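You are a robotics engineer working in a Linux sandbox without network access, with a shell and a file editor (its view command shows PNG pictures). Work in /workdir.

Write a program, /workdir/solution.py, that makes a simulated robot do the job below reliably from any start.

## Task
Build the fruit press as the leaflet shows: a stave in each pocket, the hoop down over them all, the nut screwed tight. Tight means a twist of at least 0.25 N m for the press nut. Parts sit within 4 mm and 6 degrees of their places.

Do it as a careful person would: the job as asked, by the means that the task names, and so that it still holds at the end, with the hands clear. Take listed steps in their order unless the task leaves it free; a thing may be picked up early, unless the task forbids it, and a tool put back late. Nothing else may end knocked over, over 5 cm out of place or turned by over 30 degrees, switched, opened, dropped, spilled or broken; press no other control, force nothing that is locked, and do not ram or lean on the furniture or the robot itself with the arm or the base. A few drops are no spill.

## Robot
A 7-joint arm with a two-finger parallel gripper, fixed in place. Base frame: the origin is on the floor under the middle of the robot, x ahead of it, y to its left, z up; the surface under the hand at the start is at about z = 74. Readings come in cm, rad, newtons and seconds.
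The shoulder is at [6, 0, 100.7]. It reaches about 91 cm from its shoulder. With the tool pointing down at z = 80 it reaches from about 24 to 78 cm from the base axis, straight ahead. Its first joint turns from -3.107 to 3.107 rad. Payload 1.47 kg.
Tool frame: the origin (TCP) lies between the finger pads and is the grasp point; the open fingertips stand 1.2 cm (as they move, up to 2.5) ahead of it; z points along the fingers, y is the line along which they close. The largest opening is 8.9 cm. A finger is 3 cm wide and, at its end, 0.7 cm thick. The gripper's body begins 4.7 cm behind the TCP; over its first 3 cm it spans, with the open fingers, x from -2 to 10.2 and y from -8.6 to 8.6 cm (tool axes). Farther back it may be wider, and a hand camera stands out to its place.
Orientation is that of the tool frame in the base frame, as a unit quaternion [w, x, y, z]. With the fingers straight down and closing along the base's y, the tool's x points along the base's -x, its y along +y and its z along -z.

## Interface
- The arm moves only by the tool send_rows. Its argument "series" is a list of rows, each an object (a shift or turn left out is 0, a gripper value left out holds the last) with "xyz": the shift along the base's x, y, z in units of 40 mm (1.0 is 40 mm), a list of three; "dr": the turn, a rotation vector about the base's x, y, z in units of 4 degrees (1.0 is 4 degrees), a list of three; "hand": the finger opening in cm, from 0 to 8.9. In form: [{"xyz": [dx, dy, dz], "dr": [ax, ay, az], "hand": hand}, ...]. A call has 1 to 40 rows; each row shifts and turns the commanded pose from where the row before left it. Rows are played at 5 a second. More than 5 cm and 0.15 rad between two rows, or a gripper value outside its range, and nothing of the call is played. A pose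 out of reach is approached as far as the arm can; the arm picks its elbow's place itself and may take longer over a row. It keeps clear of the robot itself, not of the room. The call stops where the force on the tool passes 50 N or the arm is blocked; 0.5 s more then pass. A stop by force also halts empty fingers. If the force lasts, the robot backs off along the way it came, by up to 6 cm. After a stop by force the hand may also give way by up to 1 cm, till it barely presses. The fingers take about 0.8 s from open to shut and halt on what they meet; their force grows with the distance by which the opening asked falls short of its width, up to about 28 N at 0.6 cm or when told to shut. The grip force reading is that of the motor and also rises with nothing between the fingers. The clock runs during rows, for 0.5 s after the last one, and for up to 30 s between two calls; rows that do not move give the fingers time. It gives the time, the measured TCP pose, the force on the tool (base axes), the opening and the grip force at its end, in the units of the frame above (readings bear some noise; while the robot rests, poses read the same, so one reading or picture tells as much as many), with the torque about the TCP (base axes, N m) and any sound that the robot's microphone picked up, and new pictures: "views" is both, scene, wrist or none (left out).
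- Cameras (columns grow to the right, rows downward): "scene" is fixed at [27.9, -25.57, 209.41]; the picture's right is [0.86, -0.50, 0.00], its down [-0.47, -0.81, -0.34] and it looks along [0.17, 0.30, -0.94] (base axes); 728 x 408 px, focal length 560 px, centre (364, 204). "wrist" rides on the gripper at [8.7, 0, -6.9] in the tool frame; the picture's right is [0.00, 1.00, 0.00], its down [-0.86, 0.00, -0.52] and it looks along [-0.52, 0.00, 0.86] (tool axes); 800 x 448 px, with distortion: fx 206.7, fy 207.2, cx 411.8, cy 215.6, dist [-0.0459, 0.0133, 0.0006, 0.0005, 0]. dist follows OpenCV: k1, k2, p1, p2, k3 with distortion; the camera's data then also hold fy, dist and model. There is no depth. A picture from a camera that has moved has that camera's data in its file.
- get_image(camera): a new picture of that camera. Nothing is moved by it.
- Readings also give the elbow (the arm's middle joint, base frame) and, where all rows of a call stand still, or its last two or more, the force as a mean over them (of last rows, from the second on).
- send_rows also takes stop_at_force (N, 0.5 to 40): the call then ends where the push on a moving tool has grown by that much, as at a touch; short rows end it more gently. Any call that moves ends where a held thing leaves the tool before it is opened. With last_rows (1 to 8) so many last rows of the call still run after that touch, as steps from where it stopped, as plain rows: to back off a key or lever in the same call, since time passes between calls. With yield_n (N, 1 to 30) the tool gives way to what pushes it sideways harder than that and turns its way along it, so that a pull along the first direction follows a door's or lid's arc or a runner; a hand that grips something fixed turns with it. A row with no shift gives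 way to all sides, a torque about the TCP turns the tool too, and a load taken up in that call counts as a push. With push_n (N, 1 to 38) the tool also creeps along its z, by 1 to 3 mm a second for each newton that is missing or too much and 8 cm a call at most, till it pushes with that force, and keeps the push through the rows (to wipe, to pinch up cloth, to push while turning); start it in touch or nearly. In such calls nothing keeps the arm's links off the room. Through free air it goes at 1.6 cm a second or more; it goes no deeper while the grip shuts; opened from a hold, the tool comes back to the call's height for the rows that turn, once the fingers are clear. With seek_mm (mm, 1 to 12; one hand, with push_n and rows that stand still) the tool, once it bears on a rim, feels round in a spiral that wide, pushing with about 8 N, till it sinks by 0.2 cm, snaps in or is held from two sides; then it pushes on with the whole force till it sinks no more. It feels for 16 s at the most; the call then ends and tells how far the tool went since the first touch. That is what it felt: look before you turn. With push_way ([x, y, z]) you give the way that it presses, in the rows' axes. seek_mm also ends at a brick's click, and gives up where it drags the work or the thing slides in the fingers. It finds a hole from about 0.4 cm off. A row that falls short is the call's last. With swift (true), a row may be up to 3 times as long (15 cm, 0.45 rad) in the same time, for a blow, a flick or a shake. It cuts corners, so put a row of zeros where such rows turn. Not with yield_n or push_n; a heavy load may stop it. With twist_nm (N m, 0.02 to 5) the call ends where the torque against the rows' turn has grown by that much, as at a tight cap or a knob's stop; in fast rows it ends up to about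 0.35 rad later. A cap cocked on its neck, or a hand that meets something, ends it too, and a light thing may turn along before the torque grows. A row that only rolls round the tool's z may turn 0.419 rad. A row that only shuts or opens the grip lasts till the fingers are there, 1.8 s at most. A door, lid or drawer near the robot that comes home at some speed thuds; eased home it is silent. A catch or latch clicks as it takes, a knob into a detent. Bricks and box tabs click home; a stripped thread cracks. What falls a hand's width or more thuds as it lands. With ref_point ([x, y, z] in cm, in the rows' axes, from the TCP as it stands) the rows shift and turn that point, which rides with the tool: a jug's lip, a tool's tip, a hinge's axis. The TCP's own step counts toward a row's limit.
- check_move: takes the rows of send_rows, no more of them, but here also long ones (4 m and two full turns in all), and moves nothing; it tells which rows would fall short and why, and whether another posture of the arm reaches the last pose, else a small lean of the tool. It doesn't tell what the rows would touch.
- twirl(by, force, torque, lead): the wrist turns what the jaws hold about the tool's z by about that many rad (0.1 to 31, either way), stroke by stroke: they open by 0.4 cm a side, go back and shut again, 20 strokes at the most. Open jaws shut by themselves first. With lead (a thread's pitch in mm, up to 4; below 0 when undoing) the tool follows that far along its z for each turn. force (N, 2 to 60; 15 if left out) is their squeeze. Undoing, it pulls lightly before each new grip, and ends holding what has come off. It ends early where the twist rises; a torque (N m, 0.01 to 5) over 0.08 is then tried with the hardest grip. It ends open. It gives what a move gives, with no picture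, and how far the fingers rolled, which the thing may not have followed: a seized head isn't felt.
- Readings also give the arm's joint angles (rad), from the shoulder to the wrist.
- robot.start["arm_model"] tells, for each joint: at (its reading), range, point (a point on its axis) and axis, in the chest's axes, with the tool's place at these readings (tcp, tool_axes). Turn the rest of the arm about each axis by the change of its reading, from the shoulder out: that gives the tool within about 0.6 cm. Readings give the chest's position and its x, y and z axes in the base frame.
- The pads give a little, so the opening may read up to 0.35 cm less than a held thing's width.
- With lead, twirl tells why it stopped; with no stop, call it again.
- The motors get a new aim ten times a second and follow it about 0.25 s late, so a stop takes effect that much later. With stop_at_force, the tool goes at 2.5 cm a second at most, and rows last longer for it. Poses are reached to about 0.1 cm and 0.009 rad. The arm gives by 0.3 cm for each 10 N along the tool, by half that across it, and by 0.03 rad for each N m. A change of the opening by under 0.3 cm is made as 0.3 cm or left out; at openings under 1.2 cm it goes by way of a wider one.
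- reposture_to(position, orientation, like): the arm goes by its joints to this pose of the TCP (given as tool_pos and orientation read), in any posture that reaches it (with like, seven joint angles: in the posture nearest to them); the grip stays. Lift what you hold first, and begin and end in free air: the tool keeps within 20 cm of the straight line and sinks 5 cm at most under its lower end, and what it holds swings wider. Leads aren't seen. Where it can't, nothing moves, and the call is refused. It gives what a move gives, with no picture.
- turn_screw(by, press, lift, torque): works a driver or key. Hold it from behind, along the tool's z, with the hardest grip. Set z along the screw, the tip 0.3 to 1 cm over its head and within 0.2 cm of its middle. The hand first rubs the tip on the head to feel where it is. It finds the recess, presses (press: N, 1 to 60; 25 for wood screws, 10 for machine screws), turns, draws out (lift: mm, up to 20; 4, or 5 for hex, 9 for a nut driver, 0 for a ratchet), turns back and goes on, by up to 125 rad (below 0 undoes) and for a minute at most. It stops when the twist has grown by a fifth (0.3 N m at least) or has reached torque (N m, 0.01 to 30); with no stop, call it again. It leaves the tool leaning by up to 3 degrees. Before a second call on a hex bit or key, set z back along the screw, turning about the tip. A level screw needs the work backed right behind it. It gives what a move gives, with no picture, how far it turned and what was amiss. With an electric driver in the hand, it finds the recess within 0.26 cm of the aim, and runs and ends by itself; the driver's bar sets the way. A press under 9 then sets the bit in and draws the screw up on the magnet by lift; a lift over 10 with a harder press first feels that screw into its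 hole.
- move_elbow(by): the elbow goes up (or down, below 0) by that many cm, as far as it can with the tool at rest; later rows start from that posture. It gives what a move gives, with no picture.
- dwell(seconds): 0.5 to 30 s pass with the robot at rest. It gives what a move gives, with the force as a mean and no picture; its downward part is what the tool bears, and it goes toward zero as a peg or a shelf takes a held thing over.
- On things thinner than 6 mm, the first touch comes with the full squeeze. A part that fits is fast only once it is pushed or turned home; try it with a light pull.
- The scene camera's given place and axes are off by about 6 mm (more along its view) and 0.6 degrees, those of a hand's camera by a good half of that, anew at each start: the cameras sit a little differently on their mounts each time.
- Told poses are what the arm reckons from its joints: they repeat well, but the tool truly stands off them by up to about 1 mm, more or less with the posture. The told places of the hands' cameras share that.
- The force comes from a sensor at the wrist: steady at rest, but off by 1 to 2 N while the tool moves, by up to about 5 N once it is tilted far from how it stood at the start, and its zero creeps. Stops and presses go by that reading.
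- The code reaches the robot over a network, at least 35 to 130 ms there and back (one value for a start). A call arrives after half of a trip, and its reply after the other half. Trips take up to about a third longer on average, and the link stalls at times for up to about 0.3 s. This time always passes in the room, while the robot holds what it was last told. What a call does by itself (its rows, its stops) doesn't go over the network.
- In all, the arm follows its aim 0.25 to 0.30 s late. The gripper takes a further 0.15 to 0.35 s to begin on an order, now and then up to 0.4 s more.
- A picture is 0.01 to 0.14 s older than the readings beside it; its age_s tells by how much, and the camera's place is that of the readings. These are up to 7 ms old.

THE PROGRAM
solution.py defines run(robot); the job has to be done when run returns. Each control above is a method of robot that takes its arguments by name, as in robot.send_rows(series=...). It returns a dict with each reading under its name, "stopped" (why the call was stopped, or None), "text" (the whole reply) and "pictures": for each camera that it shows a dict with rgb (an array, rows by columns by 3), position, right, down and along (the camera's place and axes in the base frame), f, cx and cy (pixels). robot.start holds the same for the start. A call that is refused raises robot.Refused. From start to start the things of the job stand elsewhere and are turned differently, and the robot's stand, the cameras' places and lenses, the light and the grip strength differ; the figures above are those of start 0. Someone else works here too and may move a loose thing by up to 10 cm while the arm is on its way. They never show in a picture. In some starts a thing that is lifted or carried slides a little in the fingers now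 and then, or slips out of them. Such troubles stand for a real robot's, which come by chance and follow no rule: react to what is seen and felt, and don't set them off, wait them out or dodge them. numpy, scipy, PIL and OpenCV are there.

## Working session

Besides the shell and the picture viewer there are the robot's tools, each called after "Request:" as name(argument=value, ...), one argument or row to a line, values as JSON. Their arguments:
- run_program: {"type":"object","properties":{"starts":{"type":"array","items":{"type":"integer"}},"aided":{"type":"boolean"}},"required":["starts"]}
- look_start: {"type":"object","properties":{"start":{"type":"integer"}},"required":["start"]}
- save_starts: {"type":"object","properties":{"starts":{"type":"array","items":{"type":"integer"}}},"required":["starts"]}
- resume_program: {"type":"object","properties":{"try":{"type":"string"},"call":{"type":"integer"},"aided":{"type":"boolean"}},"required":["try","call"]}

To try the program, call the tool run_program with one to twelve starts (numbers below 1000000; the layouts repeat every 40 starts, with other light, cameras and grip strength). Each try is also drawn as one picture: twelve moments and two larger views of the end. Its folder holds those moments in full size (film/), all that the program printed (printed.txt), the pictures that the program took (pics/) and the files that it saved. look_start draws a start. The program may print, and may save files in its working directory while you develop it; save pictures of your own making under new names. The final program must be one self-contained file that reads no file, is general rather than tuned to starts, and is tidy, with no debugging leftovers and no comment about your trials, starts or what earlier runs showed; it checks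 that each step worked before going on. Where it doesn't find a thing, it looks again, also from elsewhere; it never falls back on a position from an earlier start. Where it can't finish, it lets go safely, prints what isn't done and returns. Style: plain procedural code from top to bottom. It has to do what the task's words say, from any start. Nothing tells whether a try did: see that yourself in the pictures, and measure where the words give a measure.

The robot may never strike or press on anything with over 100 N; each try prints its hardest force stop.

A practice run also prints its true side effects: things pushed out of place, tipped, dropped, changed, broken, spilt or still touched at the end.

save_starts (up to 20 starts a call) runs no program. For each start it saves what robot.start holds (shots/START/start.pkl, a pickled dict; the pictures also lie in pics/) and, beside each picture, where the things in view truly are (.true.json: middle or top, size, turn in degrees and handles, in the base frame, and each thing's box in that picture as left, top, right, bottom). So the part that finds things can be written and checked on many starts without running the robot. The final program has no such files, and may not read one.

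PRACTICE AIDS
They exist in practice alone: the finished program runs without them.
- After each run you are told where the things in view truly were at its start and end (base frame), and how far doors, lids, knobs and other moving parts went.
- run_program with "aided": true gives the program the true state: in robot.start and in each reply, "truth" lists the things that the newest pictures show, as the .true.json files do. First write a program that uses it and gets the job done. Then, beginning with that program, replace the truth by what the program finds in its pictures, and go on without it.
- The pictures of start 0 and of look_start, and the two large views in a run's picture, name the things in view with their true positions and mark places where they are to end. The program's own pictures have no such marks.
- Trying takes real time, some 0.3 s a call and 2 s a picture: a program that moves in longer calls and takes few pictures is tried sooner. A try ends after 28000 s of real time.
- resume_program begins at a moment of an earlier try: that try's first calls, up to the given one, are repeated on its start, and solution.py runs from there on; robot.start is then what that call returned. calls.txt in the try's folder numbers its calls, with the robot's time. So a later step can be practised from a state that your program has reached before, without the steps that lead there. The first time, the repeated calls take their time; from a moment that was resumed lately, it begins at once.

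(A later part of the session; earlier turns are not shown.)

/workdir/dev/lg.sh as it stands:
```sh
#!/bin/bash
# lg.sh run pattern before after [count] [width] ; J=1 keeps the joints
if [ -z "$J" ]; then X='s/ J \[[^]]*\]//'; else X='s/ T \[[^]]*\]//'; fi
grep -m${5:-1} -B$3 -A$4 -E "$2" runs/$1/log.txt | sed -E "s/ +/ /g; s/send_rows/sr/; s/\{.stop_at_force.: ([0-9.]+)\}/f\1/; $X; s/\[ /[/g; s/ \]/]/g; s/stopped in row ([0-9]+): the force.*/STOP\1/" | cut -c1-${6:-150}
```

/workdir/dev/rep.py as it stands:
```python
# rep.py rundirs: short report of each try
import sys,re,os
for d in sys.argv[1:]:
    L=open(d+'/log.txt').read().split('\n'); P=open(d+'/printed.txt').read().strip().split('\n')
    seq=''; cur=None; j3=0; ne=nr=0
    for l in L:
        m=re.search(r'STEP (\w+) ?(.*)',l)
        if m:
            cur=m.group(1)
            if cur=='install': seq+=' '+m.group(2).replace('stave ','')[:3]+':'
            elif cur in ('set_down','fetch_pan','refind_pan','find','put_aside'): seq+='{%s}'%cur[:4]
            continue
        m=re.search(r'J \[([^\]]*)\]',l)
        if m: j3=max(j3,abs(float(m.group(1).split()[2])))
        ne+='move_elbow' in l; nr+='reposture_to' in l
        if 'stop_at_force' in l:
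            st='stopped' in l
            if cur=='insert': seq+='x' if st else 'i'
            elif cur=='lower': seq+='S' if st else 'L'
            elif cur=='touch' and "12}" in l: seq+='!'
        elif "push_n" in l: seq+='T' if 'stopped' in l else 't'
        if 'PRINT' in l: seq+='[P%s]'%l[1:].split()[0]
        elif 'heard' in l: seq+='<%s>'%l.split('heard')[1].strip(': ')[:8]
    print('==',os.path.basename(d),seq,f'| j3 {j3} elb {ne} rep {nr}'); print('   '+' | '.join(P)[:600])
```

Request:
run_program(
  starts=[41,45,47,50,51,53,55,56,57,58,59,60],
  aided=false,
)

```text
start 41: the program ran to its end; ended at 1200 s after 539 calls; force stops 0; side effects: none; picture: runs/023_start41/film.png
truly, at the start (base frame, cm): press pan middle [50.6, 33.6, 81.3], turned 130.0 degrees; stave middle [19.7, 43.4, 78.8], turned 40.0 degrees; stave middle [23.1, 46.3, 78.8], turned 40.0 degrees; stave middle [26.5, 49.2, 78.8], turned 40.0 degrees; stave middle [23.8, 38.5, 78.8], turned 40.0 degrees; stave middle [27.2, 41.4, 78.8], turned 40.0 degrees; stave middle [30.7, 44.4, 78.8], turned 40.0 degrees; stave middle [28.0, 33.7, 78.8], turned 40.0 degrees; stave middle [31.4, 36.6, 78.8], turned 40.0 degrees; stave middle [34.8, 39.5, 78.8], turned 40.0 degrees; stave middle [34.1, 47.3, 78.8], turned 40.0 degrees; basket hoop middle [79.8, 14.6, 75.9], turned 136.0 degrees; strainer disc middle [62.6, 12.7, 75.7], turned -47.0 degrees; pressing plate middle [71.0, 3.8, 77.1], turned -47.0 degrees; spacer block middle [50.2, 10.1, 76.2], turned 12.0 degrees; thrust washer middle [59.6, 3.8, 75.4], turned 81.0 degrees
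truly, at the end (base frame, cm): press pan middle [50.6, 33.6, 81.3], turned 130.0 degrees; stave middle [55.1, 31.8, 81.2], turned -14.0 degrees; stave middle [53.3, 29.0, 81.2], turned -50.0 degrees; stave middle [50.4, 27.9, 81.2], turned -86.0 degrees; stave middle [47.2, 28.7, 81.2], turned -122.0 degrees; stave middle [45.0, 34.3, 81.2], turned -14.0 degrees; stave middle [46.7, 37.0, 81.2], turned -50.0 degrees; stave middle [45.2, 31.1, 81.2], turned 22.0 degrees; basket hoop middle [50.0, 33.1, 84.3], turned 130.0 degrees; pressing plate middle [50.0, 33.0, 80.9], turned -5.0 degrees; spacer block middle [50.0, 33.1, 84.6], turned 151.0 degrees; thrust washer middle [50.0, 33.1, 86.6], turned 119.0 degrees; press nut middle [50.0, 33.0, 88.2], turned 87.0 degrees; stave board middle [31.8, 45.3, 75.3], turned -50.0 degrees; press leaflet middle [77.2, 48.7, 87.3], turned -57.0 degrees; press parts board middle [69.8, 10.4, 74.5], turned -47.0 degrees
The press is built. | prints 1 sim 1199.8 calls 539 pics 76 real 1734

start 45: the program ran to its end; ended at 1176 s after 555 calls; force stops 0; side effects: none; picture: runs/023_start45/film.png
truly, at the start (base frame, cm): press pan middle [46.9, 26.6, 81.3], turned -136.0 degrees; stave middle [17.8, 39.5, 78.8], turned 58.0 degrees; stave middle [20.2, 43.3, 78.8], turned 58.0 degrees; stave middle [22.5, 47.1, 78.8], turned 58.0 degrees; stave middle [23.3, 36.1, 78.8], turned 58.0 degrees; stave middle [25.6, 40.0, 78.8], turned 58.0 degrees; stave middle [28.0, 43.8, 78.8], turned 58.0 degrees; stave middle [28.7, 32.8, 78.8], turned 58.0 degrees; stave middle [31.1, 36.6, 78.8], turned 58.0 degrees; stave middle [33.4, 40.4, 78.8], turned 58.0 degrees; stave middle [30.3, 47.6, 78.8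], turned 58.0 degrees; basket hoop middle [83.2, 9.9, 75.9], turned 141.0 degrees; strainer disc middle [61.6, 5.2, 75.7], turned -45.0 degrees; pressing plate middle [72.2, -4.2, 77.1], turned -171.0 degrees; spacer block middle [51.7, 1.1, 76.6], turned -36.0 degrees; thrust washer middle [54.6, -7.5, 75.0], turned -14.0 degrees
truly, at the end (base frame, cm): press pan middle [46.9, 26.6, 81.3], turned -136.0 degrees; stave middle [42.9, 28.4, 81.2], turned -28.0 degrees; stave middle [42.4, 25.3, 81.2], turned 8.0 degrees; stave middle [52.6, 26.8, 81.2], turned 8.0 degrees; stave middle [52.1, 23.7, 81.2], turned -28.0 degrees; stave middle [46.6, 20.9, 81.2], turned 80.0 degrees; stave middle [43.8, 22.4, 81.2], turned 44.0 degrees; stave middle [49.8, 21.4, 81.2], turned 116.0 degrees; stave middle [48.3, 31.2, 81.2], turned -100.0 degrees; basket hoop middle [47.6, 26.0, 84.3], turned -144.0 degrees; pressing plate middle [47.5, 26.0, 80.9], turned -140.0 degrees; spacer block middle [47.5, 26.0, 84.6], turned -7.0 degrees; thrust washer middle [47.5, 26.0, 86.6], turned -117.0 degrees; press nut middle [47.5, 26.1, 88.2], turned 99.0 degrees; press leaflet middle [71.1, 45.7, 87.3], turned -34.0 degrees; stave board middle [28.8, 45.0, 75.3], turned -32.0 degrees
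The press is built. | prints 1 sim 1175.7 calls 555 pics 76 real 1731

start 47: the program ran to its end; ended at 1212 s after 545 calls; force stops 0; side effects: none; picture: runs/023_start47/film.png
truly, at the start (base frame, cm): press pan middle [46.7, 23.2, 81.3], turned 7.0 degrees; stave middle [15.8, 38.5, 78.8], turned 46.0 degrees; stave middle [18.9, 41.7, 78.8], turned 46.0 degrees; stave middle [22.0, 45.0, 78.8], turned 46.0 degrees; stave middle [20.4, 34.0, 78.8], turned 46.0 degrees; stave middle [23.5, 37.3, 78.8], turned 46.0 degrees; stave middle [26.6, 40.5, 78.8], turned 46.0 degrees; stave middle [25.0, 29.6, 78.8], turned 46.0 degrees; stave middle [28.1, 32.8, 78.8], turned 46.0 degrees; stave middle [31.2, 36.1, 78.8], turned 46.0 degrees; stave middle [29.7, 43.8, 78.8], turned 46.0 degrees; basket hoop middle [72.6, 11.4, 75.9], turned -40.0 degrees; strainer disc middle [61.0, 4.7, 75.7], turned -40.0 degrees; pressing plate middle [73.0, -6.6, 77.1], turned -66.0 degrees; spacer block middle [51.8, 1.7, 76.6], turned 27.0 degrees; thrust washer middle [58.4, -5.7, 75.4], turned -40.0 degrees
truly, at the end (base frame, cm): press pan middle [46.7, 23.2, 81.3], turned 7.0 degrees; stave middle [51.2, 21.5, 81.2], turned -29.0 degrees; stave middle [48.8, 19.4, 81.2], turned -65.0 degrees; stave middle [45.6, 18.9, 81.2], turned -101.0 degrees; stave middle [42.8, 20.5, 81.2], turned -137.0 degrees; stave middle [41.4, 23.4, 81.2], turned 7.0 degrees; stave middle [44.4, 28.7, 81.2], turned -65.0 degrees; stave middle [47.6, 29.1, 81.2], turned -101.0 degrees; stave middle [50.4, 27.6, 81.2], turned -137.0 degrees; stave middle [42.0, 26.5, 81.2], turned -29.0 degrees; basket hoop middle [46.7, 24.0, 84.3], turned 8.0 degrees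; pressing plate middle [46.6, 24.1, 80.9], turned -30.0 degrees; spacer block middle [46.6, 24.1, 84.6], turned 63.0 degrees; thrust washer middle [46.5, 24.1, 86.6], turned -1.0 degrees; press nut middle [46.6, 24.0, 88.2], turned 89.0 degrees; stave board middle [27.7, 41.6, 75.3], turned -44.0 degrees
The press is built. | prints 1 sim 1211.5 calls 545 pics 76 real 1726

start 50: the program ran to its end; ended at 4325 s after 1739 calls; force stops 0; side effects: none; picture: runs/023_start50/film.png
truly, at the start (base frame, cm): press pan middle [42.1, 28.7, 81.3], turned -24.0 degrees; stave middle [9.3, 44.7, 78.8], turned 42.0 degrees; stave middle [12.6, 47.7, 78.8], turned 42.0 degrees; stave middle [15.9, 50.7, 78.8], turned 42.0 degrees; stave middle [13.6, 39.9, 78.8], turned 42.0 degrees; stave middle [16.9, 43.0, 78.8], turned 42.0 degrees; stave middle [20.2, 46.0, 78.8], turned 42.0 degrees; stave middle [17.9, 35.2, 78.8], turned 42.0 degrees; stave middle [21.2, 38.2, 78.8], turned 42.0 degrees; stave middle [24.5, 41.3, 78.8], turned 42.0 degrees; stave middle [23.5, 49.0, 78.8], turned 42.0 degrees; basket hoop middle [78.9, 7.7, 75.9], turned 42.0 degrees; strainer disc middle [60.1, 5.4, 75.7], turned 40.0 degrees; pressing plate middle [67.5, -1.3, 77.1], turned -46.0 degrees; spacer block middle [48.5, 4.3, 76.6], turned -147.0 degrees; thrust washer middle [56.8, -2.5, 75.4], turned 120.0 degrees
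truly, at the end (base frame, cm): press pan middle [42.1, 28.7, 81.3], turned -24.0 degrees; stave middle [37.4, 28.4, 81.2], turned 11.0 degrees; stave middle [41.9, 24.2, 81.2], turned -97.0 degrees; stave middle [37.7, 31.5, 81.2], turned -25.0 degrees; stave middle [39.0, 25.5, 81.2], turned -132.0 degrees; stave middle [45.0, 24.9, 81.2], turned 120.0 degrees; stave middle [39.9, 33.9, 81.2], turned -60.0 degrees; stave middle [46.0, 33.2, 81.2], turned -132.0 degrees; stave middle [47.6, 30.4, 81.2], turned 12.0 degrees; stave middle [47.2, 27.3, 81.2], turned -25.0 degrees; stave middle [43.1, 34.5, 81.2], turned -96.0 degrees; basket hoop middle [42.5, 29.4, 84.3], turned 155.0 degrees; pressing plate middle [42.5, 29.4, 80.9], turned 1.0 degrees; spacer block middle [42.4, 29.4, 84.6], turned -106.0 degrees; thrust washer middle [42.5, 29.4, 86.6], turned 155.0 degrees; press nut middle [42.5, 29.4, 88.2], turned -76.0 degrees
The press is built. | prints 41 sim 4324.6 calls 1738 pics 318 real 5895

start 51: the program ran to its end; ended at 1166 s after 528 calls; force stops 0; side effects: none; picture: runs/023_start51/film.png
truly, at the start (base frame, cm): press pan middle [56.6, 35.4, 81.3], turned 75.0 degrees; stave middle [23.8, 48.0, 78.8], turned 43.0 degrees; stave middle [27.1, 51.1, 78.8], turned 43.0 degrees; stave middle [30.4, 54.1, 78.8], turned 43.0 degrees; stave middle [28.1, 43.3, 78.8], turned 43.0 degrees; stave middle [31.5, 46.4, 78.8], turned 43.0 degrees; stave middle [34.8, 49.4, 78.8], turned 43.0 degrees; stave middle [32.5, 38.6, 78.8], turned 43.0 degrees; stave middle [35.8, 41.7, 78.8], turned 43.0 degrees; stave middle [39.1, 44.7, 78.8], turned 43.0 degrees; stave middle [38.1, 52.5, 78.8], turned 43.0 degrees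; basket hoop middle [81.3, 18.3, 75.9], turned -43.0 degrees; strainer disc middle [67.4, 11.0, 75.7], turned 157.0 degrees; pressing plate middle [78.2, 3.9, 77.1], turned -43.0 degrees; spacer block middle [58.3, 5.9, 76.6], turned 173.0 degrees; thrust washer middle [64.5, -1.9, 75.1], turned 155.0 degrees
truly, at the end (base frame, cm): press pan middle [56.6, 35.4, 81.3], turned 75.0 degrees; stave middle [59.9, 38.8, 81.2], turned -141.0 degrees; stave middle [61.0, 35.8, 81.2], turned 3.0 degrees; stave middle [60.1, 32.8, 81.2], turned -33.0 degrees; stave middle [57.7, 30.8, 81.2], turned -69.0 degrees; stave middle [54.4, 30.6, 81.2], turned -105.0 degrees; stave middle [51.7, 32.3, 81.2], turned -141.0 degrees; stave middle [51.5, 38.5, 81.2], turned -33.0 degrees; stave middle [54.0, 40.4, 81.2], turned -69.0 degrees; stave middle [50.6, 35.3, 81.2], turned 3.0 degrees; basket hoop middle [55.8, 35.7, 84.3], turned 75.0 degrees; pressing plate middle [55.8, 35.7, 80.9], turned -15.0 degrees; spacer block middle [55.8, 35.7, 84.6], turned -170.0 degrees; thrust washer middle [55.8, 35.6, 86.6], turned 55.0 degrees; press nut middle [55.8, 35.6, 88.2], turned -80.0 degrees; press leaflet middle [84.6, 45.7, 87.3], turned -38.0 degrees
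The press is built. | prints 1 sim 1166.1 calls 528 pics 76 real 1666

start 53: the program ran to its end; ended at 1173 s after 535 calls; force stops 0; side effects: none; picture: runs/023_start53/film.png
truly, at the start (base frame, cm): press pan middle [54.6, 30.6, 81.3], turned 62.0 degrees; stave middle [20.6, 44.1, 78.8], turned 36.0 degrees; stave middle [24.3, 46.7, 78.8], turned 36.0 degrees; stave middle [27.9, 49.4, 78.8], turned 36.0 degrees; stave middle [24.3, 38.9, 78.8], turned 36.0 degrees; stave middle [28.0, 41.5, 78.8], turned 36.0 degrees; stave middle [31.6, 44.2, 78.8], turned 36.0 degrees; stave middle [28.0, 33.7, 78.8], turned 36.0 degrees; stave middle [31.7, 36.3, 78.8], turned 36.0 degrees; stave middle [35.4, 39.0, 78.8], turned 36.0 degrees; stave middle [35.3, 46.8, 78.8], turned 36.0 degrees; basket hoop middle [81.4, 14.4, 75.9], turned 45.0 degrees; strainer disc middle [65.1, 8.7, 75.7], turned -45.0 degrees; pressing plate middle [75.0, -3.8, 77.1], turned -35.0 degrees; spacer block middle [54.1, 7.6, 76.1], turned -90.0 degrees; thrust washer middle [58.8, -1.6, 75.4], turned 75.0 degrees
truly, at the end (base frame, cm): press pan middle [54.6, 30.6, 81.3], turned 62.0 degrees; stave middle [58.6, 33.3, 81.2], turned 26.0 degrees; stave middle [59.1, 30.1, 81.2], turned -10.0 degrees; stave middle [57.6, 27.3, 81.2], turned -46.0 degrees; stave middle [54.6, 25.8, 81.2], turned -82.0 degrees; stave middle [51.5, 26.4, 81.2], turned -118.0 degrees; stave middle [48.9, 31.9, 81.2], turned -10.0 degrees; stave middle [49.2, 28.8, 81.2], turned 26.0 degrees; stave middle [53.3, 36.2, 81.2], turned -82.0 degrees; stave middle [56.4, 35.6, 81.2], turned -118.0 degrees; stave middle [50.4, 34.8, 81.2], turned -46.0 degrees; basket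 hoop middle [54.0, 31.0, 84.3], turned 61.0 degrees; pressing plate middle [54.0, 31.0, 80.9], turned -5.0 degrees; spacer block middle [54.0, 31.0, 84.6], turned -143.0 degrees; thrust washer middle [53.9, 31.0, 86.6], turned 106.0 degrees; press nut middle [53.9, 31.0, 88.2], turned 97.0 degrees
The press is built. | prints 1 sim 1172.7 calls 535 pics 76 real 1669

start 55: the program ran to its end; ended at 1215 s after 547 calls; force stops 0; side effects: none; picture: runs/023_start55/film.png
truly, at the start (base frame, cm): press pan middle [43.9, 25.1, 81.3], turned -124.0 degrees; stave middle [15.6, 42.7, 78.8], turned 41.0 degrees; stave middle [19.0, 45.6, 78.8], turned 41.0 degrees; stave middle [22.4, 48.5, 78.8], turned 41.0 degrees; stave middle [19.8, 37.8, 78.8], turned 41.0 degrees; stave middle [23.2, 40.8, 78.8], turned 41.0 degrees; stave middle [26.6, 43.7, 78.8], turned 41.0 degrees; stave middle [24.0, 33.0, 78.8], turned 41.0 degrees; stave middle [27.4, 35.9, 78.8], turned 41.0 degrees; stave middle [30.8, 38.8, 78.8], turned 41.0 degrees; stave middle [30.0, 46.6, 78.8], turned 41.0 degrees; basket hoop middle [72.8, 10.2, 75.9], turned -41.0 degrees; strainer disc middle [61.3, 2.4, 75.7], turned -114.0 degrees; pressing plate middle [70.3, -4.3, 77.1], turned -41.0 degrees; spacer block middle [53.1, -2.2, 76.6], turned -41.0 degrees; thrust washer middle [66.0, -18.1, 75.2], turned -31.0 degrees
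truly, at the end (base frame, cm): press pan middle [43.9, 25.1, 81.3], turned -124.0 degrees; stave middle [39.7, 22.9, 81.2], turned 20.0 degrees; stave middle [39.6, 26.2, 81.2], turned -16.0 degrees; stave middle [49.6, 23.2, 81.2], turned -16.0 degrees; stave middle [47.8, 20.6, 81.2], turned -52.0 degrees; stave middle [44.7, 19.5, 81.2], turned -88.0 degrees; stave middle [41.7, 20.4, 81.2], turned -124.0 degrees; basket hoop middle [44.7, 24.7, 84.3], turned 56.0 degrees; pressing plate middle [44.6, 24.7, 80.9], turned -20.0 degrees; spacer block middle [44.6, 24.6, 84.6], turned -16.0 degrees; thrust washer middle [44.5, 24.7, 86.6], turned -140.0 degrees; press nut middle [44.6, 24.7, 88.2], turned 96.0 degrees; stave board middle [27.7, 44.6, 75.3], turned -49.0 degrees; press leaflet middle [74.7, 42.3, 87.3], turned -40.0 degrees; press parts board middle [68.4, 2.1, 74.5], turned -41.0 degrees
The press is built. | prints 1 sim 1214.8 calls 547 pics 76 real 1756

start 56: the program ran to its end; ended at 1233 s after 542 calls; force stops 0; side effects: none; picture: runs/023_start56/film.png
truly, at the start (base frame, cm): press pan middle [53.9, 21.2, 81.3], turned 104.0 degrees; stave middle [18.8, 35.2, 78.8], turned 35.0 degrees; stave middle [22.5, 37.8, 78.8], turned 35.0 degrees; stave middle [26.2, 40.4, 78.8], turned 35.0 degrees; stave middle [22.4, 30.0, 78.8], turned 35.0 degrees; stave middle [26.1, 32.6, 78.8], turned 35.0 degrees; stave middle [29.8, 35.1, 78.8], turned 35.0 degrees; stave middle [26.1, 24.7, 78.8], turned 35.0 degrees; stave middle [29.8, 27.3, 78.8], turned 35.0 degrees; stave middle [33.5, 29.9, 78.8], turned 35.0 degrees; stave middle [33.5, 37.7, 78.8], turned 35.0 degrees; basket hoop middle [77.0, 5.7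, 75.9], turned -42.0 degrees; strainer disc middle [65.2, -0.6, 75.7], turned -42.0 degrees; pressing plate middle [74.3, -8.8, 77.1], turned -42.0 degrees; spacer block middle [55.7, -3.7, 76.6], turned 75.0 degrees; thrust washer middle [60.8, -10.2, 75.4], turned 54.0 degrees
truly, at the end (base frame, cm): press pan middle [53.6, 22.6, 81.3], turned 115.0 degrees; stave middle [56.7, 25.8, 81.2], turned -137.0 degrees; stave middle [58.1, 22.9, 81.2], turned 7.0 degrees; stave middle [57.5, 19.8, 81.2], turned -29.0 degrees; stave middle [55.1, 17.6, 81.2], turned -65.0 degrees; stave middle [52.0, 17.1, 81.2], turned -101.0 degrees; stave middle [49.1, 18.7, 81.2], turned -137.0 degrees; stave middle [48.4, 24.7, 81.2], turned -29.0 degrees; stave middle [50.7, 27.0, 81.2], turned -65.0 degrees; stave middle [47.8, 21.6, 81.2], turned 7.0 degrees; basket hoop middle [53.0, 22.2, 84.3], turned 90.0 degrees; pressing plate middle [53.0, 22.2, 80.9], turned -5.0 degrees; spacer block middle [52.9, 22.3, 84.6], turned 96.0 degrees; thrust washer middle [52.9, 22.2, 86.6], turned 88.0 degrees; press nut middle [52.9, 22.2, 88.2], turned 74.0 degrees; press leaflet middle [64.7, 47.3, 87.3], turned -48.0 degrees
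The press is built. | prints 2 sim 1232.9 calls 542 pics 82 real 1869

start 57: the program ran to its end; ended at 1230 s after 554 calls; force stops 0; side effects: none; picture: runs/023_start57/film.png
truly, at the start (base frame, cm): press pan middle [52.4, 21.5, 81.3], turned 2.0 degrees; stave middle [20.2, 34.8, 78.8], turned 52.0 degrees; stave middle [23.0, 38.4, 78.8], turned 52.0 degrees; stave middle [25.8, 41.9, 78.8], turned 52.0 degrees; stave middle [25.3, 30.9, 78.8], turned 52.0 degrees; stave middle [28.0, 34.4, 78.8], turned 52.0 degrees; stave middle [30.8, 38.0, 78.8], turned 52.0 degrees; stave middle [30.3, 26.9, 78.8], turned 52.0 degrees; stave middle [33.1, 30.5, 78.8], turned 52.0 degrees; stave middle [35.9, 34.0, 78.8], turned 52.0 degrees; stave middle [33.6, 41.5, 78.8], turned 52.0 degrees; basket hoop middle [77.0, 7.9, 75.9], turned -45.0 degrees; strainer disc middle [64.8, 2.2, 75.7], turned -45.0 degrees; pressing plate middle [72.8, -7.0, 77.1], turned -123.0 degrees; spacer block middle [51.7, -3.6, 76.3], turned -3.0 degrees; thrust washer middle [61.9, -13.7, 75.2], turned 29.0 degrees
truly, at the end (base frame, cm): press pan middle [52.4, 21.5, 81.3], turned 2.0 degrees; stave middle [56.6, 19.4, 81.2], turned -34.0 degrees; stave middle [54.1, 17.4, 81.2], turned -70.0 degrees; stave middle [50.9, 17.3, 81.2], turned -106.0 degrees; stave middle [48.2, 19.1, 81.2], turned -142.0 degrees; stave middle [47.1, 22.1, 81.2], turned 2.0 degrees; stave middle [50.6, 27.2, 81.2], turned -70.0 degrees; stave middle [56.4, 25.5, 81.2], turned 38.0 degrees; stave middle [57.6, 22.5, 81.2], turned -178.0 degrees; stave middle [48.0, 25.2, 81.2], turned -34.0 degrees; basket hoop middle [52.4, 22.3, 84.3], turned 3.0 degrees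; pressing plate middle [52.4, 22.3, 80.9], turned -91.0 degrees; spacer block middle [52.4, 22.3, 84.6], turned 119.0 degrees; thrust washer middle [52.4, 22.4, 86.6], turned 119.0 degrees; press nut middle [52.3, 22.3, 88.2], turned -92.0 degrees; press leaflet middle [73.2, 44.0, 87.3], turned -42.0 degrees
The press is built. | prints 1 sim 1229.4 calls 554 pics 76 real 1768

start 58: the program ran to its end; ended at 1138 s after 525 calls; force stops 0; side effects: none; picture: runs/023_start58/film.png
truly, at the start (base frame, cm): press pan middle [58.2, 28.2, 81.3], turned 166.0 degrees; stave middle [25.5, 45.3, 78.8], turned 35.0 degrees; stave middle [29.1, 47.9, 78.8], turned 35.0 degrees; stave middle [32.8, 50.5, 78.8], turned 35.0 degrees; stave middle [29.2, 40.1, 78.8], turned 35.0 degrees; stave middle [32.8, 42.7, 78.8], turned 35.0 degrees; stave middle [36.5, 45.3, 78.8], turned 35.0 degrees; stave middle [32.9, 34.9, 78.8], turned 35.0 degrees; stave middle [36.6, 37.5, 78.8], turned 35.0 degrees; stave middle [40.2, 40.1, 78.8], turned 35.0 degrees; stave middle [40.2, 47.9, 78.8], turned 35.0 degrees; basket hoop middle [92.5, 8.8, 75.9], turned 146.0 degrees; strainer disc middle [72.8, 12.9, 75.7], turned -76.0 degrees; pressing plate middle [84.1, -3.5, 77.1], turned -151.0 degrees; spacer block middle [67.2, 4.4, 76.6], turned 124.0 degrees; thrust washer middle [67.9, -4.2, 75.4], turned -46.0 degrees
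truly, at the end (base frame, cm): press pan middle [58.2, 28.2, 81.3], turned 166.0 degrees; stave middle [54.7, 31.4, 81.2], turned -50.0 degrees; stave middle [57.7, 32.6, 81.2], turned -86.0 degrees; stave middle [60.8, 31.8, 81.2], turned -122.0 degrees; stave middle [62.8, 29.3, 81.2], turned 22.0 degrees; stave middle [63.0, 26.1, 81.2], turned -14.0 degrees; stave middle [61.3, 23.4, 81.2], turned -50.0 degrees; stave middle [55.2, 23.1, 81.2], turned -122.0 degrees; stave middle [53.2, 25.5, 81.2], turned 22.0 degrees; stave middle [53.0, 28.8, 81.2], turned -14.0 degrees; stave middle [58.3, 22.2, 81.2], turned -86.0 degrees; basket hoop middle [58.0, 27.4, 84.3], turned 166.0 degrees; pressing plate middle [58.0, 27.4, 80.9], turned -121.0 degrees; spacer block middle [58.0, 27.4, 84.6], turned 157.0 degrees; thrust washer middle [58.1, 27.4, 86.6], turned -14.0 degrees; press nut middle [58.0, 27.4, 88.2], turned -91.0 degrees
The press is built. | prints 1 sim 1138.4 calls 525 pics 76 real 1665

start 59: the program ran to its end; ended at 1308 s after 596 calls; force stops 0; side effects: none; picture: runs/023_start59/film.png
truly, at the start (base frame, cm): press pan middle [56.6, 35.8, 81.3], turned -113.0 degrees; stave middle [19.8, 43.4, 78.8], turned 44.0 degrees; stave middle [23.0, 46.5, 78.8], turned 44.0 degrees; stave middle [26.2, 49.7, 78.8], turned 44.0 degrees; stave middle [24.2, 38.8, 78.8], turned 44.0 degrees; stave middle [27.5, 41.9, 78.8], turned 44.0 degrees; stave middle [30.7, 45.1, 78.8], turned 44.0 degrees; stave middle [28.7, 34.2, 78.8], turned 44.0 degrees; stave middle [31.9, 37.3, 78.8], turned 44.0 degrees; stave middle [35.2, 40.5, 78.8], turned 44.0 degrees; stave middle [33.9, 48.2, 78.8], turned 44.0 degrees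; basket hoop middle [87.4, 15.8, 75.9], turned 63.0 degrees; strainer disc middle [64.6, 15.3, 75.7], turned 134.0 degrees; pressing plate middle [77.3, 3.6, 77.1], turned -45.0 degrees; spacer block middle [55.0, 8.5, 76.1], turned 96.0 degrees; thrust washer middle [65.1, 2.2, 75.4], turned -45.0 degrees
truly, at the end (base frame, cm): press pan middle [56.6, 35.8, 81.3], turned -113.0 degrees; stave middle [52.9, 32.8, 81.2], turned 31.0 degrees; stave middle [52.2, 36.0, 81.2], turned -5.0 degrees; stave middle [53.5, 38.9, 81.2], turned -41.0 degrees; stave middle [56.3, 40.5, 81.2], turned -77.0 degrees; stave middle [62.5, 35.0, 81.2], turned -5.0 degrees; stave middle [58.5, 30.4, 81.2], turned -77.0 degrees; stave middle [55.3, 30.7, 81.2], turned -113.0 degrees; stave middle [61.3, 32.1, 81.2], turned -41.0 degrees; basket hoop middle [57.3, 35.5, 84.3], turned 67.0 degrees; pressing plate middle [57.4, 35.4, 80.9], turned -8.0 degrees; spacer block middle [57.4, 35.4, 84.6], turned -135.0 degrees; thrust washer middle [57.4, 35.5, 86.6], turned -8.0 degrees; press nut middle [57.4, 35.5, 88.2], turned 102.0 degrees; press leaflet middle [75.2, 53.4, 87.3], turned -46.0 degrees; stave board middle [31.7, 46.1, 75.3], turned -46.0 degrees
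The press is built. | prints 2 sim 1308.1 calls 596 pics 84 real 1874

start 60: the program ran to its end; ended at 1258 s after 590 calls; force stops 0; side effects: none; picture: runs/023_start60/film.png
truly, at the start (base frame, cm): press pan middle [52.4, 34.2, 81.3], turned 10.0 degrees; stave middle [18.2, 54.1, 78.8], turned 40.0 degrees; stave middle [21.7, 57.0, 78.8], turned 40.0 degrees; stave middle [25.1, 59.9, 78.8], turned 40.0 degrees; stave middle [22.3, 49.2, 78.8], turned 40.0 degrees; stave middle [25.8, 52.1, 78.8], turned 40.0 degrees; stave middle [29.2, 55.0, 78.8], turned 40.0 degrees; stave middle [26.5, 44.3, 78.8], turned 40.0 degrees; stave middle [29.9, 47.2, 78.8], turned 40.0 degrees; stave middle [33.4, 50.1, 78.8], turned 40.0 degrees; stave middle [32.7, 57.9, 78.8], turned 40.0 degrees; basket hoop middle [77.5, 22.8, 75.9], turned -45.0 degrees; strainer disc middle [65.4, 17.1, 75.7], turned -45.0 degrees; pressing plate middle [74.0, 8.5, 77.1], turned -45.0 degrees; spacer block middle [57.1, 11.8, 76.6], turned -45.0 degrees; thrust washer middle [60.6, 7.3, 75.4], turned 173.0 degrees
truly, at the end (base frame, cm): press pan middle [52.4, 34.2, 81.3], turned 10.0 degrees; stave middle [56.9, 32.8, 81.2], turned -26.0 degrees; stave middle [54.7, 30.4, 81.2], turned -62.0 degrees; stave middle [51.5, 29.8, 81.2], turned -99.0 degrees; stave middle [48.7, 31.2, 81.2], turned -134.0 degrees; stave middle [47.1, 34.1, 81.2], turned 10.0 degrees; stave middle [47.5, 37.2, 81.2], turned 154.0 degrees; stave middle [57.3, 35.9, 81.2], turned 10.0 degrees; basket hoop middle [52.2, 35.0, 84.3], turned 10.0 degrees; pressing plate middle [52.3, 35.0, 80.9], turned -18.0 degrees; spacer block middle [52.2, 35.0, 84.6], turned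 -18.0 degrees; thrust washer middle [52.2, 35.1, 86.6], turned -153.0 degrees; press nut middle [52.2, 35.0, 88.2], turned 102.0 degrees; press leaflet middle [71.2, 58.2, 87.3], turned -43.0 degrees; press parts board middle [72.6, 15.0, 74.5], turned -45.0 degrees; stave board middle [30.4, 56.0, 75.3], turned -50.0 degrees
The press is built. | prints 3 sim 1257.6 calls 590 pics 89 real 1741
```

```bash
cd /workdir; python3 dev/rep.py runs/023_* | cut -c1-700; grep PRINT runs/023_start{56,59,60}/log.txt | cut -c1-150
```

```text
== 023_start41 {find}{find} str:iL pla:iL 2:iL 1:iL 9:iL 0:iL 5:iL 4:iL 3:iL 8:iL 7:iL 6:iiL hoo:iL spa:iL was:iL nut:xxxxttttttttttttT[P537] | j3 1.1 elb 15 rep 3
   The press is built. | prints 1 sim 1199.8 calls 539 pics 76 real 1734
== 023_start45 {find}{find} str:iL pla:iL 1:iL 0:iL 2:iL 4:iL 3:iiiL 5:iL 9:iiL 7:iiL 6:iL 8:iL hoo:iL spa:iL was:iL nut:xxxxttttttttttttT[P553] | j3 1.4 elb 13 rep 3
   The press is built. | prints 1 sim 1175.7 calls 555 pics 76 real 1731
== 023_start47 {find}{find} str:iL pla:iL 2:iL 1:iL 0:iL 5:iL 9:iiL 4:iL 3:iL 8:iL 7:iL 6:iL hoo:iL spa:iL was:xxxxiL nut:xttttttttttttT[P543] | j3 1.2 elb 8 rep 4
   The press is built. | prints 1 sim 1211.5 calls 545 pics 76 real 1726
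== 023_start50 {find}{find} str:iL pla:iL 2:iL 1:iL 0:iL 9:iL 5:iL 4:[P195]{find}[P294]{find}iL[P456]{find}x[P513][P514]{put_}{set_}xxxxxxxxxxxxxxx[P611]xxxxxxiL 3:[P663][P664]{put_}{set_}[P680][P692]{set_}[P708]{put_}{set_}[P709]{put_}{set_}{set_}[P745][P758][P776][P789][P805][P819][P835][P848][P864]{set_}{set_}iL 8:[P938]iL 7:[P970][P985]xxxxxxxxxxxxxxx[P1059]xxxxxxxxxxxxxxx[P1116]{put_}{set_}iL 6:[P1148]{find}{set_}{set_}[P1205]{put_}{set_}[P1230][P1251][P1268][P1286][P1299][P1312][P1326][P1343][P1355][P1372][P1389][P1403]{set_}{set_}<thud>{set_}{set_}iL hoo:iL spa:iL was:iL nut:xttttttttttttT[P1736] | j3 3.0 elb 82 rep 25
   The press is built. | prints 41 sim 4324.6 calls 1738 pics 318 real 5895
== 023_start51 {find}{find} str:iL pla:iL 2:iL 1:iL 0:iL 9:iL 5:iL 4:iL 3:iL 8:iL 7:iL 6:iL hoo:iL spa:iL was:iL nut:xttttttttttttT[P526] | j3 1.2 elb 15 rep 3
   The press is built. | prints 1 sim 1166.1 calls 528 pics 76 real 1666
== 023_start53 {find}{find} str:iL pla:iL 2:iL 1:iL 9:iL 5:iL 0:iL 4:iL 3:iL 8:iL 7:iL 6:iL hoo:iL spa:iL was:iL nut:xxxittttttttttttT[P533] | j3 1.1 elb 15 rep 5
   The press is built. | prints 1 sim 1172.7 calls 535 pics 76 real 1669
== 023_start55 {find}{find} str:iL pla:iL 2:iL 1:iL 0:iL 5:iL 9:iL 4:iL 3:iL 8:iL 7:iL 6:iL hoo:iL spa:iL was:xxxiL nut:ittttttttttttT[P545] | j3 1.4 elb 13 rep 4
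   The press is built. | prints 1 sim 1214.8 calls 547 pics 76 real 1756
== 023_start56 {find}{find} str:iL pla:iL 2:iL 1:iL 9:iL 0:iL 5:iL 4:iL 3:iL 8:iL 7:iL 6:iL hoo:{refi}[P311]{find}iL spa:iL was:iL nut:xttttttttttttT[P540] | j3 1.6 elb 13 rep 4
   The press is built. | prints 2 sim 1232.9 calls 542 pics 82 real 1869
== 023_start57 {find}{find} str:iL pla:iL 2:iL 1:iL 0:iL 5:iL 9:iiL 4:iiL 3:iL 8:iL 7:iL 6:iL hoo:iL spa:iL was:iL nut:xttttttttttttT[P552] | j3 1.2 elb 24 rep 4
   The press is built. | prints 1 sim 1229.4 calls 554 pics 76 real 1768
== 023_start58 {find}{find} str:iL pla:iL 2:iL 1:iL 0:iL 9:iL 5:iL 4:iL 3:iL 8:iL 7:iL 6:iL hoo:iL spa:iL was:iL nut:xttttttttttttT[P523] | j3 1.4 elb 15 rep 3
   The press is built. | prints 1 sim 1138.4 calls 525 pics 76 real 1665
== 023_start59 {find}{find} str:iL pla:iL 2:iiiL 1:iL 9:iL 5:iL 0:iL 4:iL 3:iL 8:iL 7:iL 6:iL hoo:iL spa:iL was:iL nut:xxxxxxxxxxttt[P446]tttttttttTt{refi}tT[P594] | j3 1.2 elb 17 rep 2
   The press is built. | prints 2 sim 1308.1 calls 596 pics 84 real 1874
== 023_start60 {find}{find} str:iL pla:iL 2:iL 1:iL 0:iL 9:iL 5:[P174]{find}{set_}[P195]{find}{set_}iL 4:iL 3:iL 8:iL 7:iL 6:iL hoo:iL spa:iL was:iL nut:xttttttttttttT[P588] | j3 1.1 elb 16 rep 3
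   The press is built. | prints 3 sim 1257.6 calls 590 pics 89 real 1741
runs/023_start56/log.txt:[311 699s] PRINT hoop: it slipped out of the fingers
runs/023_start56/log.txt:[540 1229s] PRINT The press is built.
runs/023_start59/log.txt:[446 976s] PRINT nut: the arm fell short
runs/023_start59/log.txt:[594 1304s] PRINT The press is built.
runs/023_start60/log.txt:[174 412s] PRINT stave 5: it slipped out of the fingers
runs/023_start60/log.txt:[195 455s] PRINT stave 5: it slipped out of the fingers
runs/023_start60/log.txt:[588 1254s] PRINT The press is built.
```

View /workdir/runs/023_start56/film.png

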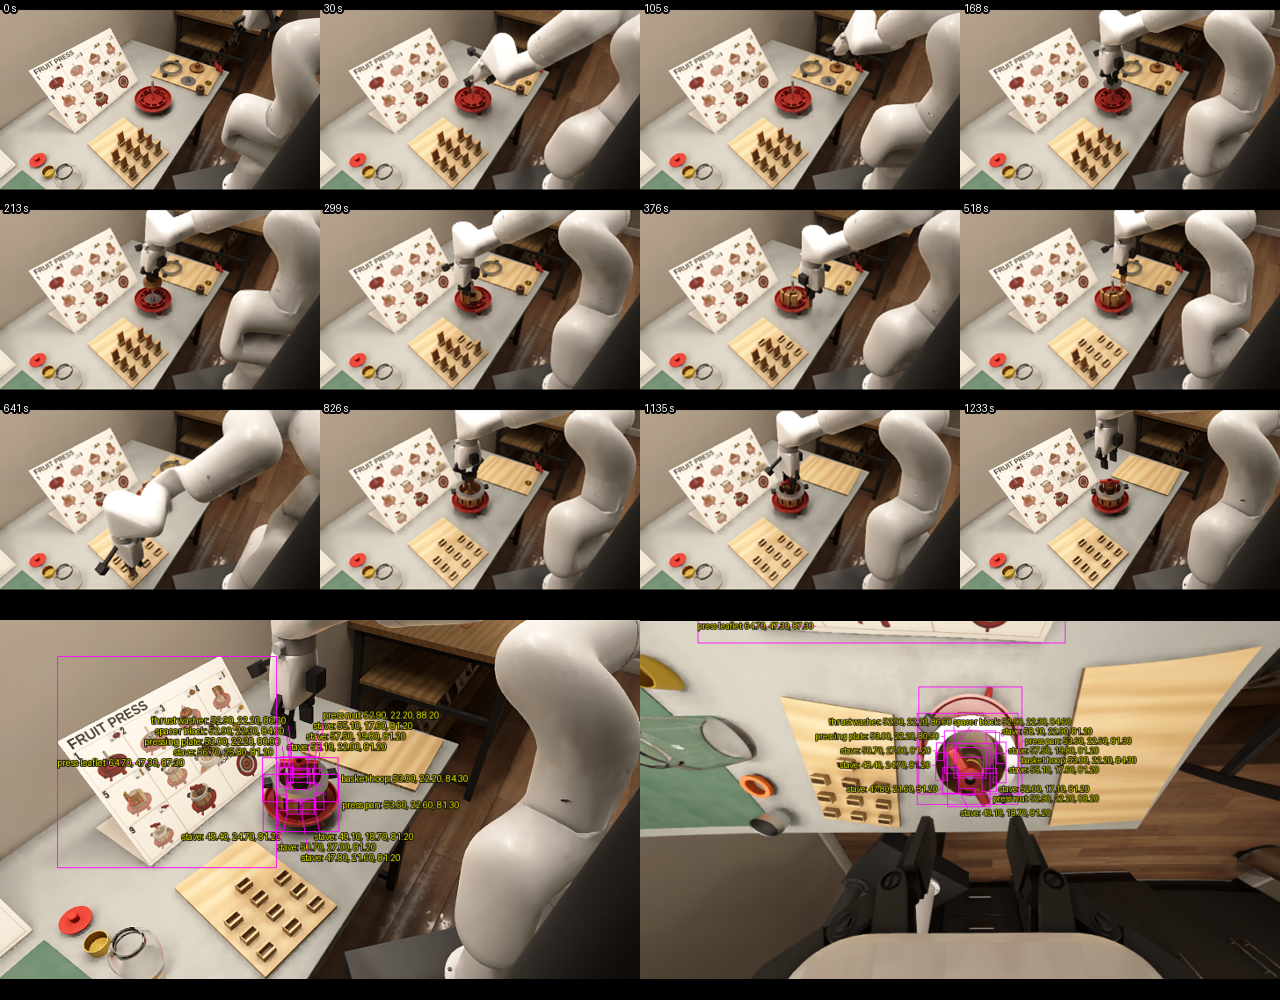

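```bash
cd /workdir; dev/lg.sh 023_start56 "STEP install hoop" 0 140 | grep -v "fit PAN 1" | cut -c1-135 | head -120
```

```text
[294 665s] STEP install hoop
[294 665s] STEP inspect hoop
[295 667s] sr 3 [54.94, 25.83, 92.27] F [-0.1, 0.1, -0.6] T [-0.04, -0.01, 0.01] w 0.0 
[296 671s] sr 14 [70.38, 7.87, 85.1] F [0.7, -0.3, -0.7] T [-0.08, -0.02, 0.04] w 8.88 
[297 671s] pic 43
[298 673s] move_elbow 0 {'by': 10} [70.43, 7.85, 85.16] F [1.3, 0.0, -1.0] T [-0.12, -0.02, -0.02] w 8.88 
[299 676s] sr 13 [75.23, 5.48, 87.21] F [0.2, 0.2, -1.0] T [-0.08, -0.02, 0.02] w 8.88 
[300 676s] pic 44
[300 676s] LOCATE hoop 4 [77.03 5.75 75.06 138.32 0.01] 1.34 0s next []
[300 676s] PLAN hoop [77.03 5.75 75.06 138.32 0.01] w 1.75 pitch 0 goal [53.08 20.99 83.4 104.37 0.] True
[300 676s] STEP grasp hoop
[301 677s] sr 2 [75.23, 5.47, 87.21] F [0.4, 0.1, -0.9] T [-0.06, 0.0, 0.02] w 8.88 
[302 681s] sr 12 [74.77, 0.68, 84.98] F [0.2, 0.1, -0.7] T [-0.04, 0.02, 0.01] w 3.36 
[303 681s] pic 45
[303 681s] fit HOOP 1 [77.03 5.75 75.06 138.32 0.01] -> [77.01 5.74 75.05 138.21 0.01] 0.86
[304 683s] sr 4 [74.76, 0.68, 80.89] F [0.0, 0.2, -1.3] T [-0.05, 0.0, 0.01] w 3.36 
[305 686s] sr 11 f6 [74.83, 0.77, 77.93] F [0.0, 0.2, -0.4] T [-0.06, 0.01, 0.01] w 3.36 
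[306 687s] sr 3 [74.84, 0.77, 77.94] F [0.2, 0.3, -0.4] T [-0.08, 0.03, 0.01] w 3.36 
[307 688s] sr 1 [74.83, 0.75, 77.94] F [0.2, 0.4, -0.6] T [-0.21, 0.09, -0.03] w 1.72 
[308 690s] sr 4 [74.77, 0.71, 79.13] F [0.2, 0.5, -3.1] T [-0.21, 0.08, 0.01] w 1.72 
[308 690s] STEP hover 
[309 695s] sr 24 [48.58, 17.8, 92.49] F [3.4, -2.5, -1.7] T [-0.14, -0.05, -0.26] w 1.72 
[310 695s] pic 46
[310 695s] STEP refind_pan 
[311 699s] sr 22 [43.48, 16.22, 90.16] F [-0.4, 0.4, -0.5] T [-0.08, -0.09, -0.01] w 0.0 stopped in row 12: the held thing left the too
[311 699s] PRINT hoop: it slipped out of the fingers
[312 700s] sr 1 [43.47, 16.24, 90.15] F [-0.3, 0.3, -0.4] T [-0.07, -0.06, 0.01] w 1.0 
[313 702s] sr 9 [43.5, 16.18, 96.21] F [0.0, 0.3, -0.6] T [-0.06, -0.03, 0.01] w 1.0 
[313 702s] STEP find hoop
[314 703s] sr 2 [43.49, 16.18, 96.18] F [-0.2, 0.3, -0.6] T [-0.06, -0.05, 0.0] w 1.0 
[315 708s] sr 12 [33.63, 11.9, 92.21] F [0.4, 0.2, -0.5] T [-0.05, 0.03, 0.02] w 8.88 
[316 708s] pic 47
[317 710s] sr 10 [43.86, 16.34, 92.28] F [-0.1, 0.2, -0.5] T [-0.05, -0.04, 0.01] w 8.88 
[318 710s] pic 48
[318 710s] LOCATE hoop 14 [50.12 22.4 83.68 -69.33 50.49] 0.81 80s next [0.74, 0.5]
[318 710s] STEP inspect hoop
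[319 743s] sr 11 [44.92, 21.88, 94.94] F [0.7, 0.1, -0.4] T [-0.07, 0.04, 0.02] w 8.88 
[320 743s] pic 49
[321 744s] move_elbow 0 {'by': 10} [44.94, 21.89, 94.96] F [0.4, 0.0, -0.7] T [-0.06, -0.02, 0.03] w 8.88 
[322 748s] sr 15 [45.06, 17.24, 93.59] F [0.6, 0.5, -0.1] T [-0.07, 0.05, 0.03] w 8.88 
[323 748s] pic 50
[323 748s] LOCATE hoop 4 [50.21 22.45 83.31 -68.25 50.67] 1.02 0s next []
[323 748s] PLAN hoop [50.21 22.45 83.31 -68.25 50.67] w 1.75 pitch 30 goal [53.08 20.99 83.4 104.37 0.] True
[323 748s] STEP grasp hoop
[324 751s] move_elbow 0 {'by': 10} [45.07, 17.24, 93.56] F [0.9, 0.5, -0.1] T [-0.08, 0.07, 0.05] w 8.88 
[325 752s] sr 2 [45.07, 17.22, 93.54] F [0.7, 0.7, 0.0] T [-0.11, 0.07, 0.02] w 8.88 
[326 758s] sr 24 [47.39, 22.0, 94.5] F [0.5, 0.6, -0.1] T [-0.1, 0.05, 0.01] w 3.32 
[327 758s] pic 51
[327 758s] fit HOOP 3 [50.21 22.45 83.31 -68.25 50.67] -> [50.21 22.46 83.36 -68.01 50.98] 0.72
[328 760s] sr 4 [48.92, 23.83, 91.43] F [0.1, 0.6, -0.1] T [-0.1, 0.0, -0.02] w 3.32 
[329 762s] sr 11 f6 [50.13, 25.2, 89.12] F [0.3, 0.5, -0.2] T [-0.08, 0.02, 0.01] w 3.32 
[330 764s] sr 3 [50.13, 25.21, 89.13] F [0.4, 0.7, -0.2] T [-0.1, 0.03, 0.01] w 3.32 
[331 765s] sr 3 [50.14, 25.32, 89.11] F [0.3, 0.1, -0.5] T [-0.01, 0.0, 0.03] w 3.32 
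[332 766s] sr 1 [50.11, 25.33, 89.09] F [-0.9, 0.4, -0.1] T [0.01, 0.04, -0.01] w 1.68 
[333 768s] sr 4 [50.08, 25.25, 90.4] F [0.4, 0.5, -2.7] T [0.01, 0.02, 0.01] w 1.68 
[333 768s] STEP hover 
[334 768s] move_elbow 0 {'by': 10} [50.08, 25.26, 90.4] F [0.5, 0.5, -2.7] T [0.01, 0.02, 0.02] w 1.68 
[335 774s] sr 23 f10 [50.1, 25.3, 101.29] F [0.7, 0.4, -2.9] T [0.03, 0.04, 0.04] w 1.68 
[336 775s] reposture_to 0 [50.09, 25.25, 101.34] F [0.4, 0.5, -2.3] T [0.0, 0.02, 0.01] w 1.68 
[337 784s] sr 40 [48.27, 19.02, 90.21] F [0.3, -0.1, -3.2] T [-0.17, 0.1, 0.0] w 1.68 
[338 785s] sr 4 [48.19, 18.81, 92.71] F [0.8, -0.2, -3.4] T [-0.17, 0.17, -0.04] w 1.68 
[339 785s] pic 52
[339 785s] fit HOOP 1 [53.14 21.18 89.36 104.29 0.16] -> [53.07 21.23 89.22 105.39 0.67] 0.76
[340 788s] sr 11 [47.7, 23.81, 92.71] F [0.1, 0.1, -3.0] T [-0.09, 0.16, -0.02] w 1.68 
[340 788s] STEP insert 
[341 790s] sr 7 [47.74, 23.72, 88.84] F [0.4, 0.1, -3.4] T [-0.11, 0.18, -0.03] w 1.68 
[342 792s] sr 3 [47.72, 23.7, 88.88] F [0.4, 0.1, -3.3] T [-0.11, 0.18, -0.03] w 1.68 
[343 795s] sr 13 f4 [47.71, 23.72, 87.59] F [0.9, 0.2, -3.4] T [-0.14, 0.25, -0.07] w 1.68 
[343 795s] STEP lower 
[344 796s] sr 5 f5 [47.71, 23.7, 86.88] F [0.4, -0.2, -1.9] T [-0.2, 0.02, -0.03] w 1.68 
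[344 796s] STEP let_go 
[345 798s] sr 1 [47.73, 23.7, 86.84] F [0.3, -0.2, -1.0] T [-0.12, 0.05, -0.03] w 2.64 
[346 800s] sr 8 [47.73, 23.73, 91.82] F [0.4, -0.2, -1.2] T [-0.13, 0.06, -0.04] w 2.64 
[346 800s] STEP see_seated hoop
[347 800s] pic 53
[347 800s] fit HOOP 1 [52.97 22.26 83.4 64.25 0.] -> [53.03 22.25 83.46 64.62 0.37] 0.75
[347 800s] fit HOOP 1 [52.97 22.26 84. 64.25 0.] -> [53.07 22.28 83.51 64.73 1.87] 0.74
[347 800s] fit HOOP 1 [52.97 22.26 84.6 64.25 0.] -> [53.1 22.39 84. 65.97 6.13] 0.63
[347 800s] fit HOOP 1 [52.97 22.26 85.2 64.25 0.] -> [53.11 22.34 84.87 65.49 3.02] 0.46
[347 800s] fit HOOP 1 [52.97 22.26 85.8 64.25 0.] -> [53.11 22.32 85.5 65.53 2.67] 0.39
[347 800s] fit HOOP 1 [52.97 22.26 86.4 64.25 0.] -> [53.03 22.29 86.38 64.78 0.32] 0.36
[347 800s] fit HOOP 1 [52.97 22.26 87. 64.25 0.] -> [53.03 22.28 86.96 63.84 0.35] 0.33
[347 800s] fit HOOP 1 [52.97 22.26 87.6 64.25 0.] -> [53.03 22.28 87.52 63.51 0.64] 0.3
[347 800s] fit HOOP 1 [52.97 22.26 88.2 64.25 0.] -> [53.05 22.23 88.08 63.73 0.19] 0.24
[347 800s] STEP install spacer
[347 800s] STEP inspect spacer
[348 801s] sr 2 [47.7, 23.72, 92.62] F [0.5, -0.2, -1.2] T [-0.14, 0.08, -0.05] w 2.64 
[349 806s] sr 20 [51.74, -1.84, 84.18] F [0.4, 0.1, -1.0] T [-0.14, -0.04, -0.01] w 8.88 
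[350 806s] pic 54
[351 809s] sr 13 [55.53, -3.7, 85.35] F [0.3, 0.2, -0.9] T [-0.06, 0.02, 0.0] w 8.88 
[352 809s] pic 55
[352 809s] LOCATE spacer 4 [55.65 -3.64 74.95 -0.4 0.] 1.06 0s next []
[352 809s] PLAN spacer [55.65 -3.64 74.95 -0.4 0.] w 4.2 pitch 0 goal [52.97 22.26 83. 19.25 0.] True
[352 809s] STEP grasp spacer
[353 811s] sr 2 [55.53, -3.7, 85.35] F [0.3, 0.0, -0.9] T [-0.04, 0.03, 0.0] w 8.88 
[354 813s] sr 7 [55.61, -3.65, 85.28] F [0.2, 0.3, -0.7] T [-0.07, 0.02, 0.0] w 5.76 
[355 813s] pic 56
[355 813s] fit SPACER 1 [55.65 -3.64 74.95 -0.4 0.] -> [55.63 -3.63 74.95 -0.4 0.] 0.79
[356 814s] sr 4 [55.64, -3.68, 81.14] F [0.2, 0.0, -1.0] T [-0.04, 0.03, -0.01] w 5.76 
[357 817s] sr 11 f6 [55.64, -3.63, 78.15] F [0.3, 0.2, -0.5] T [-0.06, 0.04, 0.0] w 5.76 
[358 818s] sr 3 [55.65, -3.63, 78.16] F [0.3, 0.1, -0.7] T [-0.05, 0.05, 0.0] w 5.76 
[359 820s] sr 1 [55.65, -3.62, 78.17] F [0.3, 0.1, -0.6] T [-0.04, 0.05, 0.0] w 4.08 
[360 822s] sr 4 [55.62, -3.64, 79.4] F [0.4, 0.1, -1.3] T [-0.04, 0.06, -0.01] w 4.08 
[360 822s] STEP hover 
[361 826s] sr 21 [52.9, 22.28, 92.69] F [0.2, 0.0, -0.8] T [-0.02, 0.03, -0.01] w 4.08 
[362 826s] pic 57
[362 826s] fit SPACER 1 [52.87 22.26 89.47 19.11 0.27] -> [52.97 22.29 89.56 19.12 0.96] 0.39
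[362 826s] fit SPACER 1 [52.49 22.13 89.87 19.11 0.27] -> [52.99 22.3 90.05 19.18 4.06] 0.13
[362 826s] fit SPACER 1 [52.49 22.13 89.47 19.11 0.27] -> [53.02 22.31 89.58 19.18 3.05] 0.42
[362 826s] fit SPACER 1 [52.49 22.13 89.07 19.11 0.27] -> [53.01 22.3 89.55 19.22 3.19] 0.42
[362 826s] fit SPACER 1 [52.87 22.26 89.87 19.11 0.27] -> [53.04 22.32 89.62 19.11 2.99] 0.42
[362 826s] fit SPACER 1 [52.87 22.26 89.47 19.11 0.27] -> [53.02 22.3 89.58 19.12 2.97] 0.42
[362 826s] fit SPACER 1 [52.87 22.26 89.07 19.11 0.27] -> [53.03 22.31 89.41 19.1 1.87] 0.29
[362 826s] fit SPACER 1 [53.25 22.4 89.87 19.11 0.27] -> [53.02 22.3 89.6 19.07 1.69] 0.4
[362 826s] fit SPACER 1 [53.25 22.39 89.47 19.11 0.27] -> [53.07 22.31 89.6 19.28 4.51] 0.27
[362 826s] fit SPACER 1 [53.25 22.39 89.07 19.11 0.27] -> [52.98 22.26 88.75 19.02 2.7] 0.22
[362 826s] fit SPACER 1 [52.3 22.07 89.89 19.1 7.41] -> [52.74 22.22 90.17 19.15 6.67] 0.2
[362 826s] fit SPACER 1 [52.3 22.07 89.49 19.1 7.41] -> [53.01 22.3 89.58 19.2 2.78] 0.42
[362 826s] fit SPACER 1 [52.3 22.06 89.09 19.1 7.41] -> [52.89 22.26 89.51 19.14 0.94] 0.4
[362 826s] fit SPACER 1 [52.68 22.2 89.89 19.1 7.41] -> [52.97 22.3 89.67 19.11 1.26] 0.37
```

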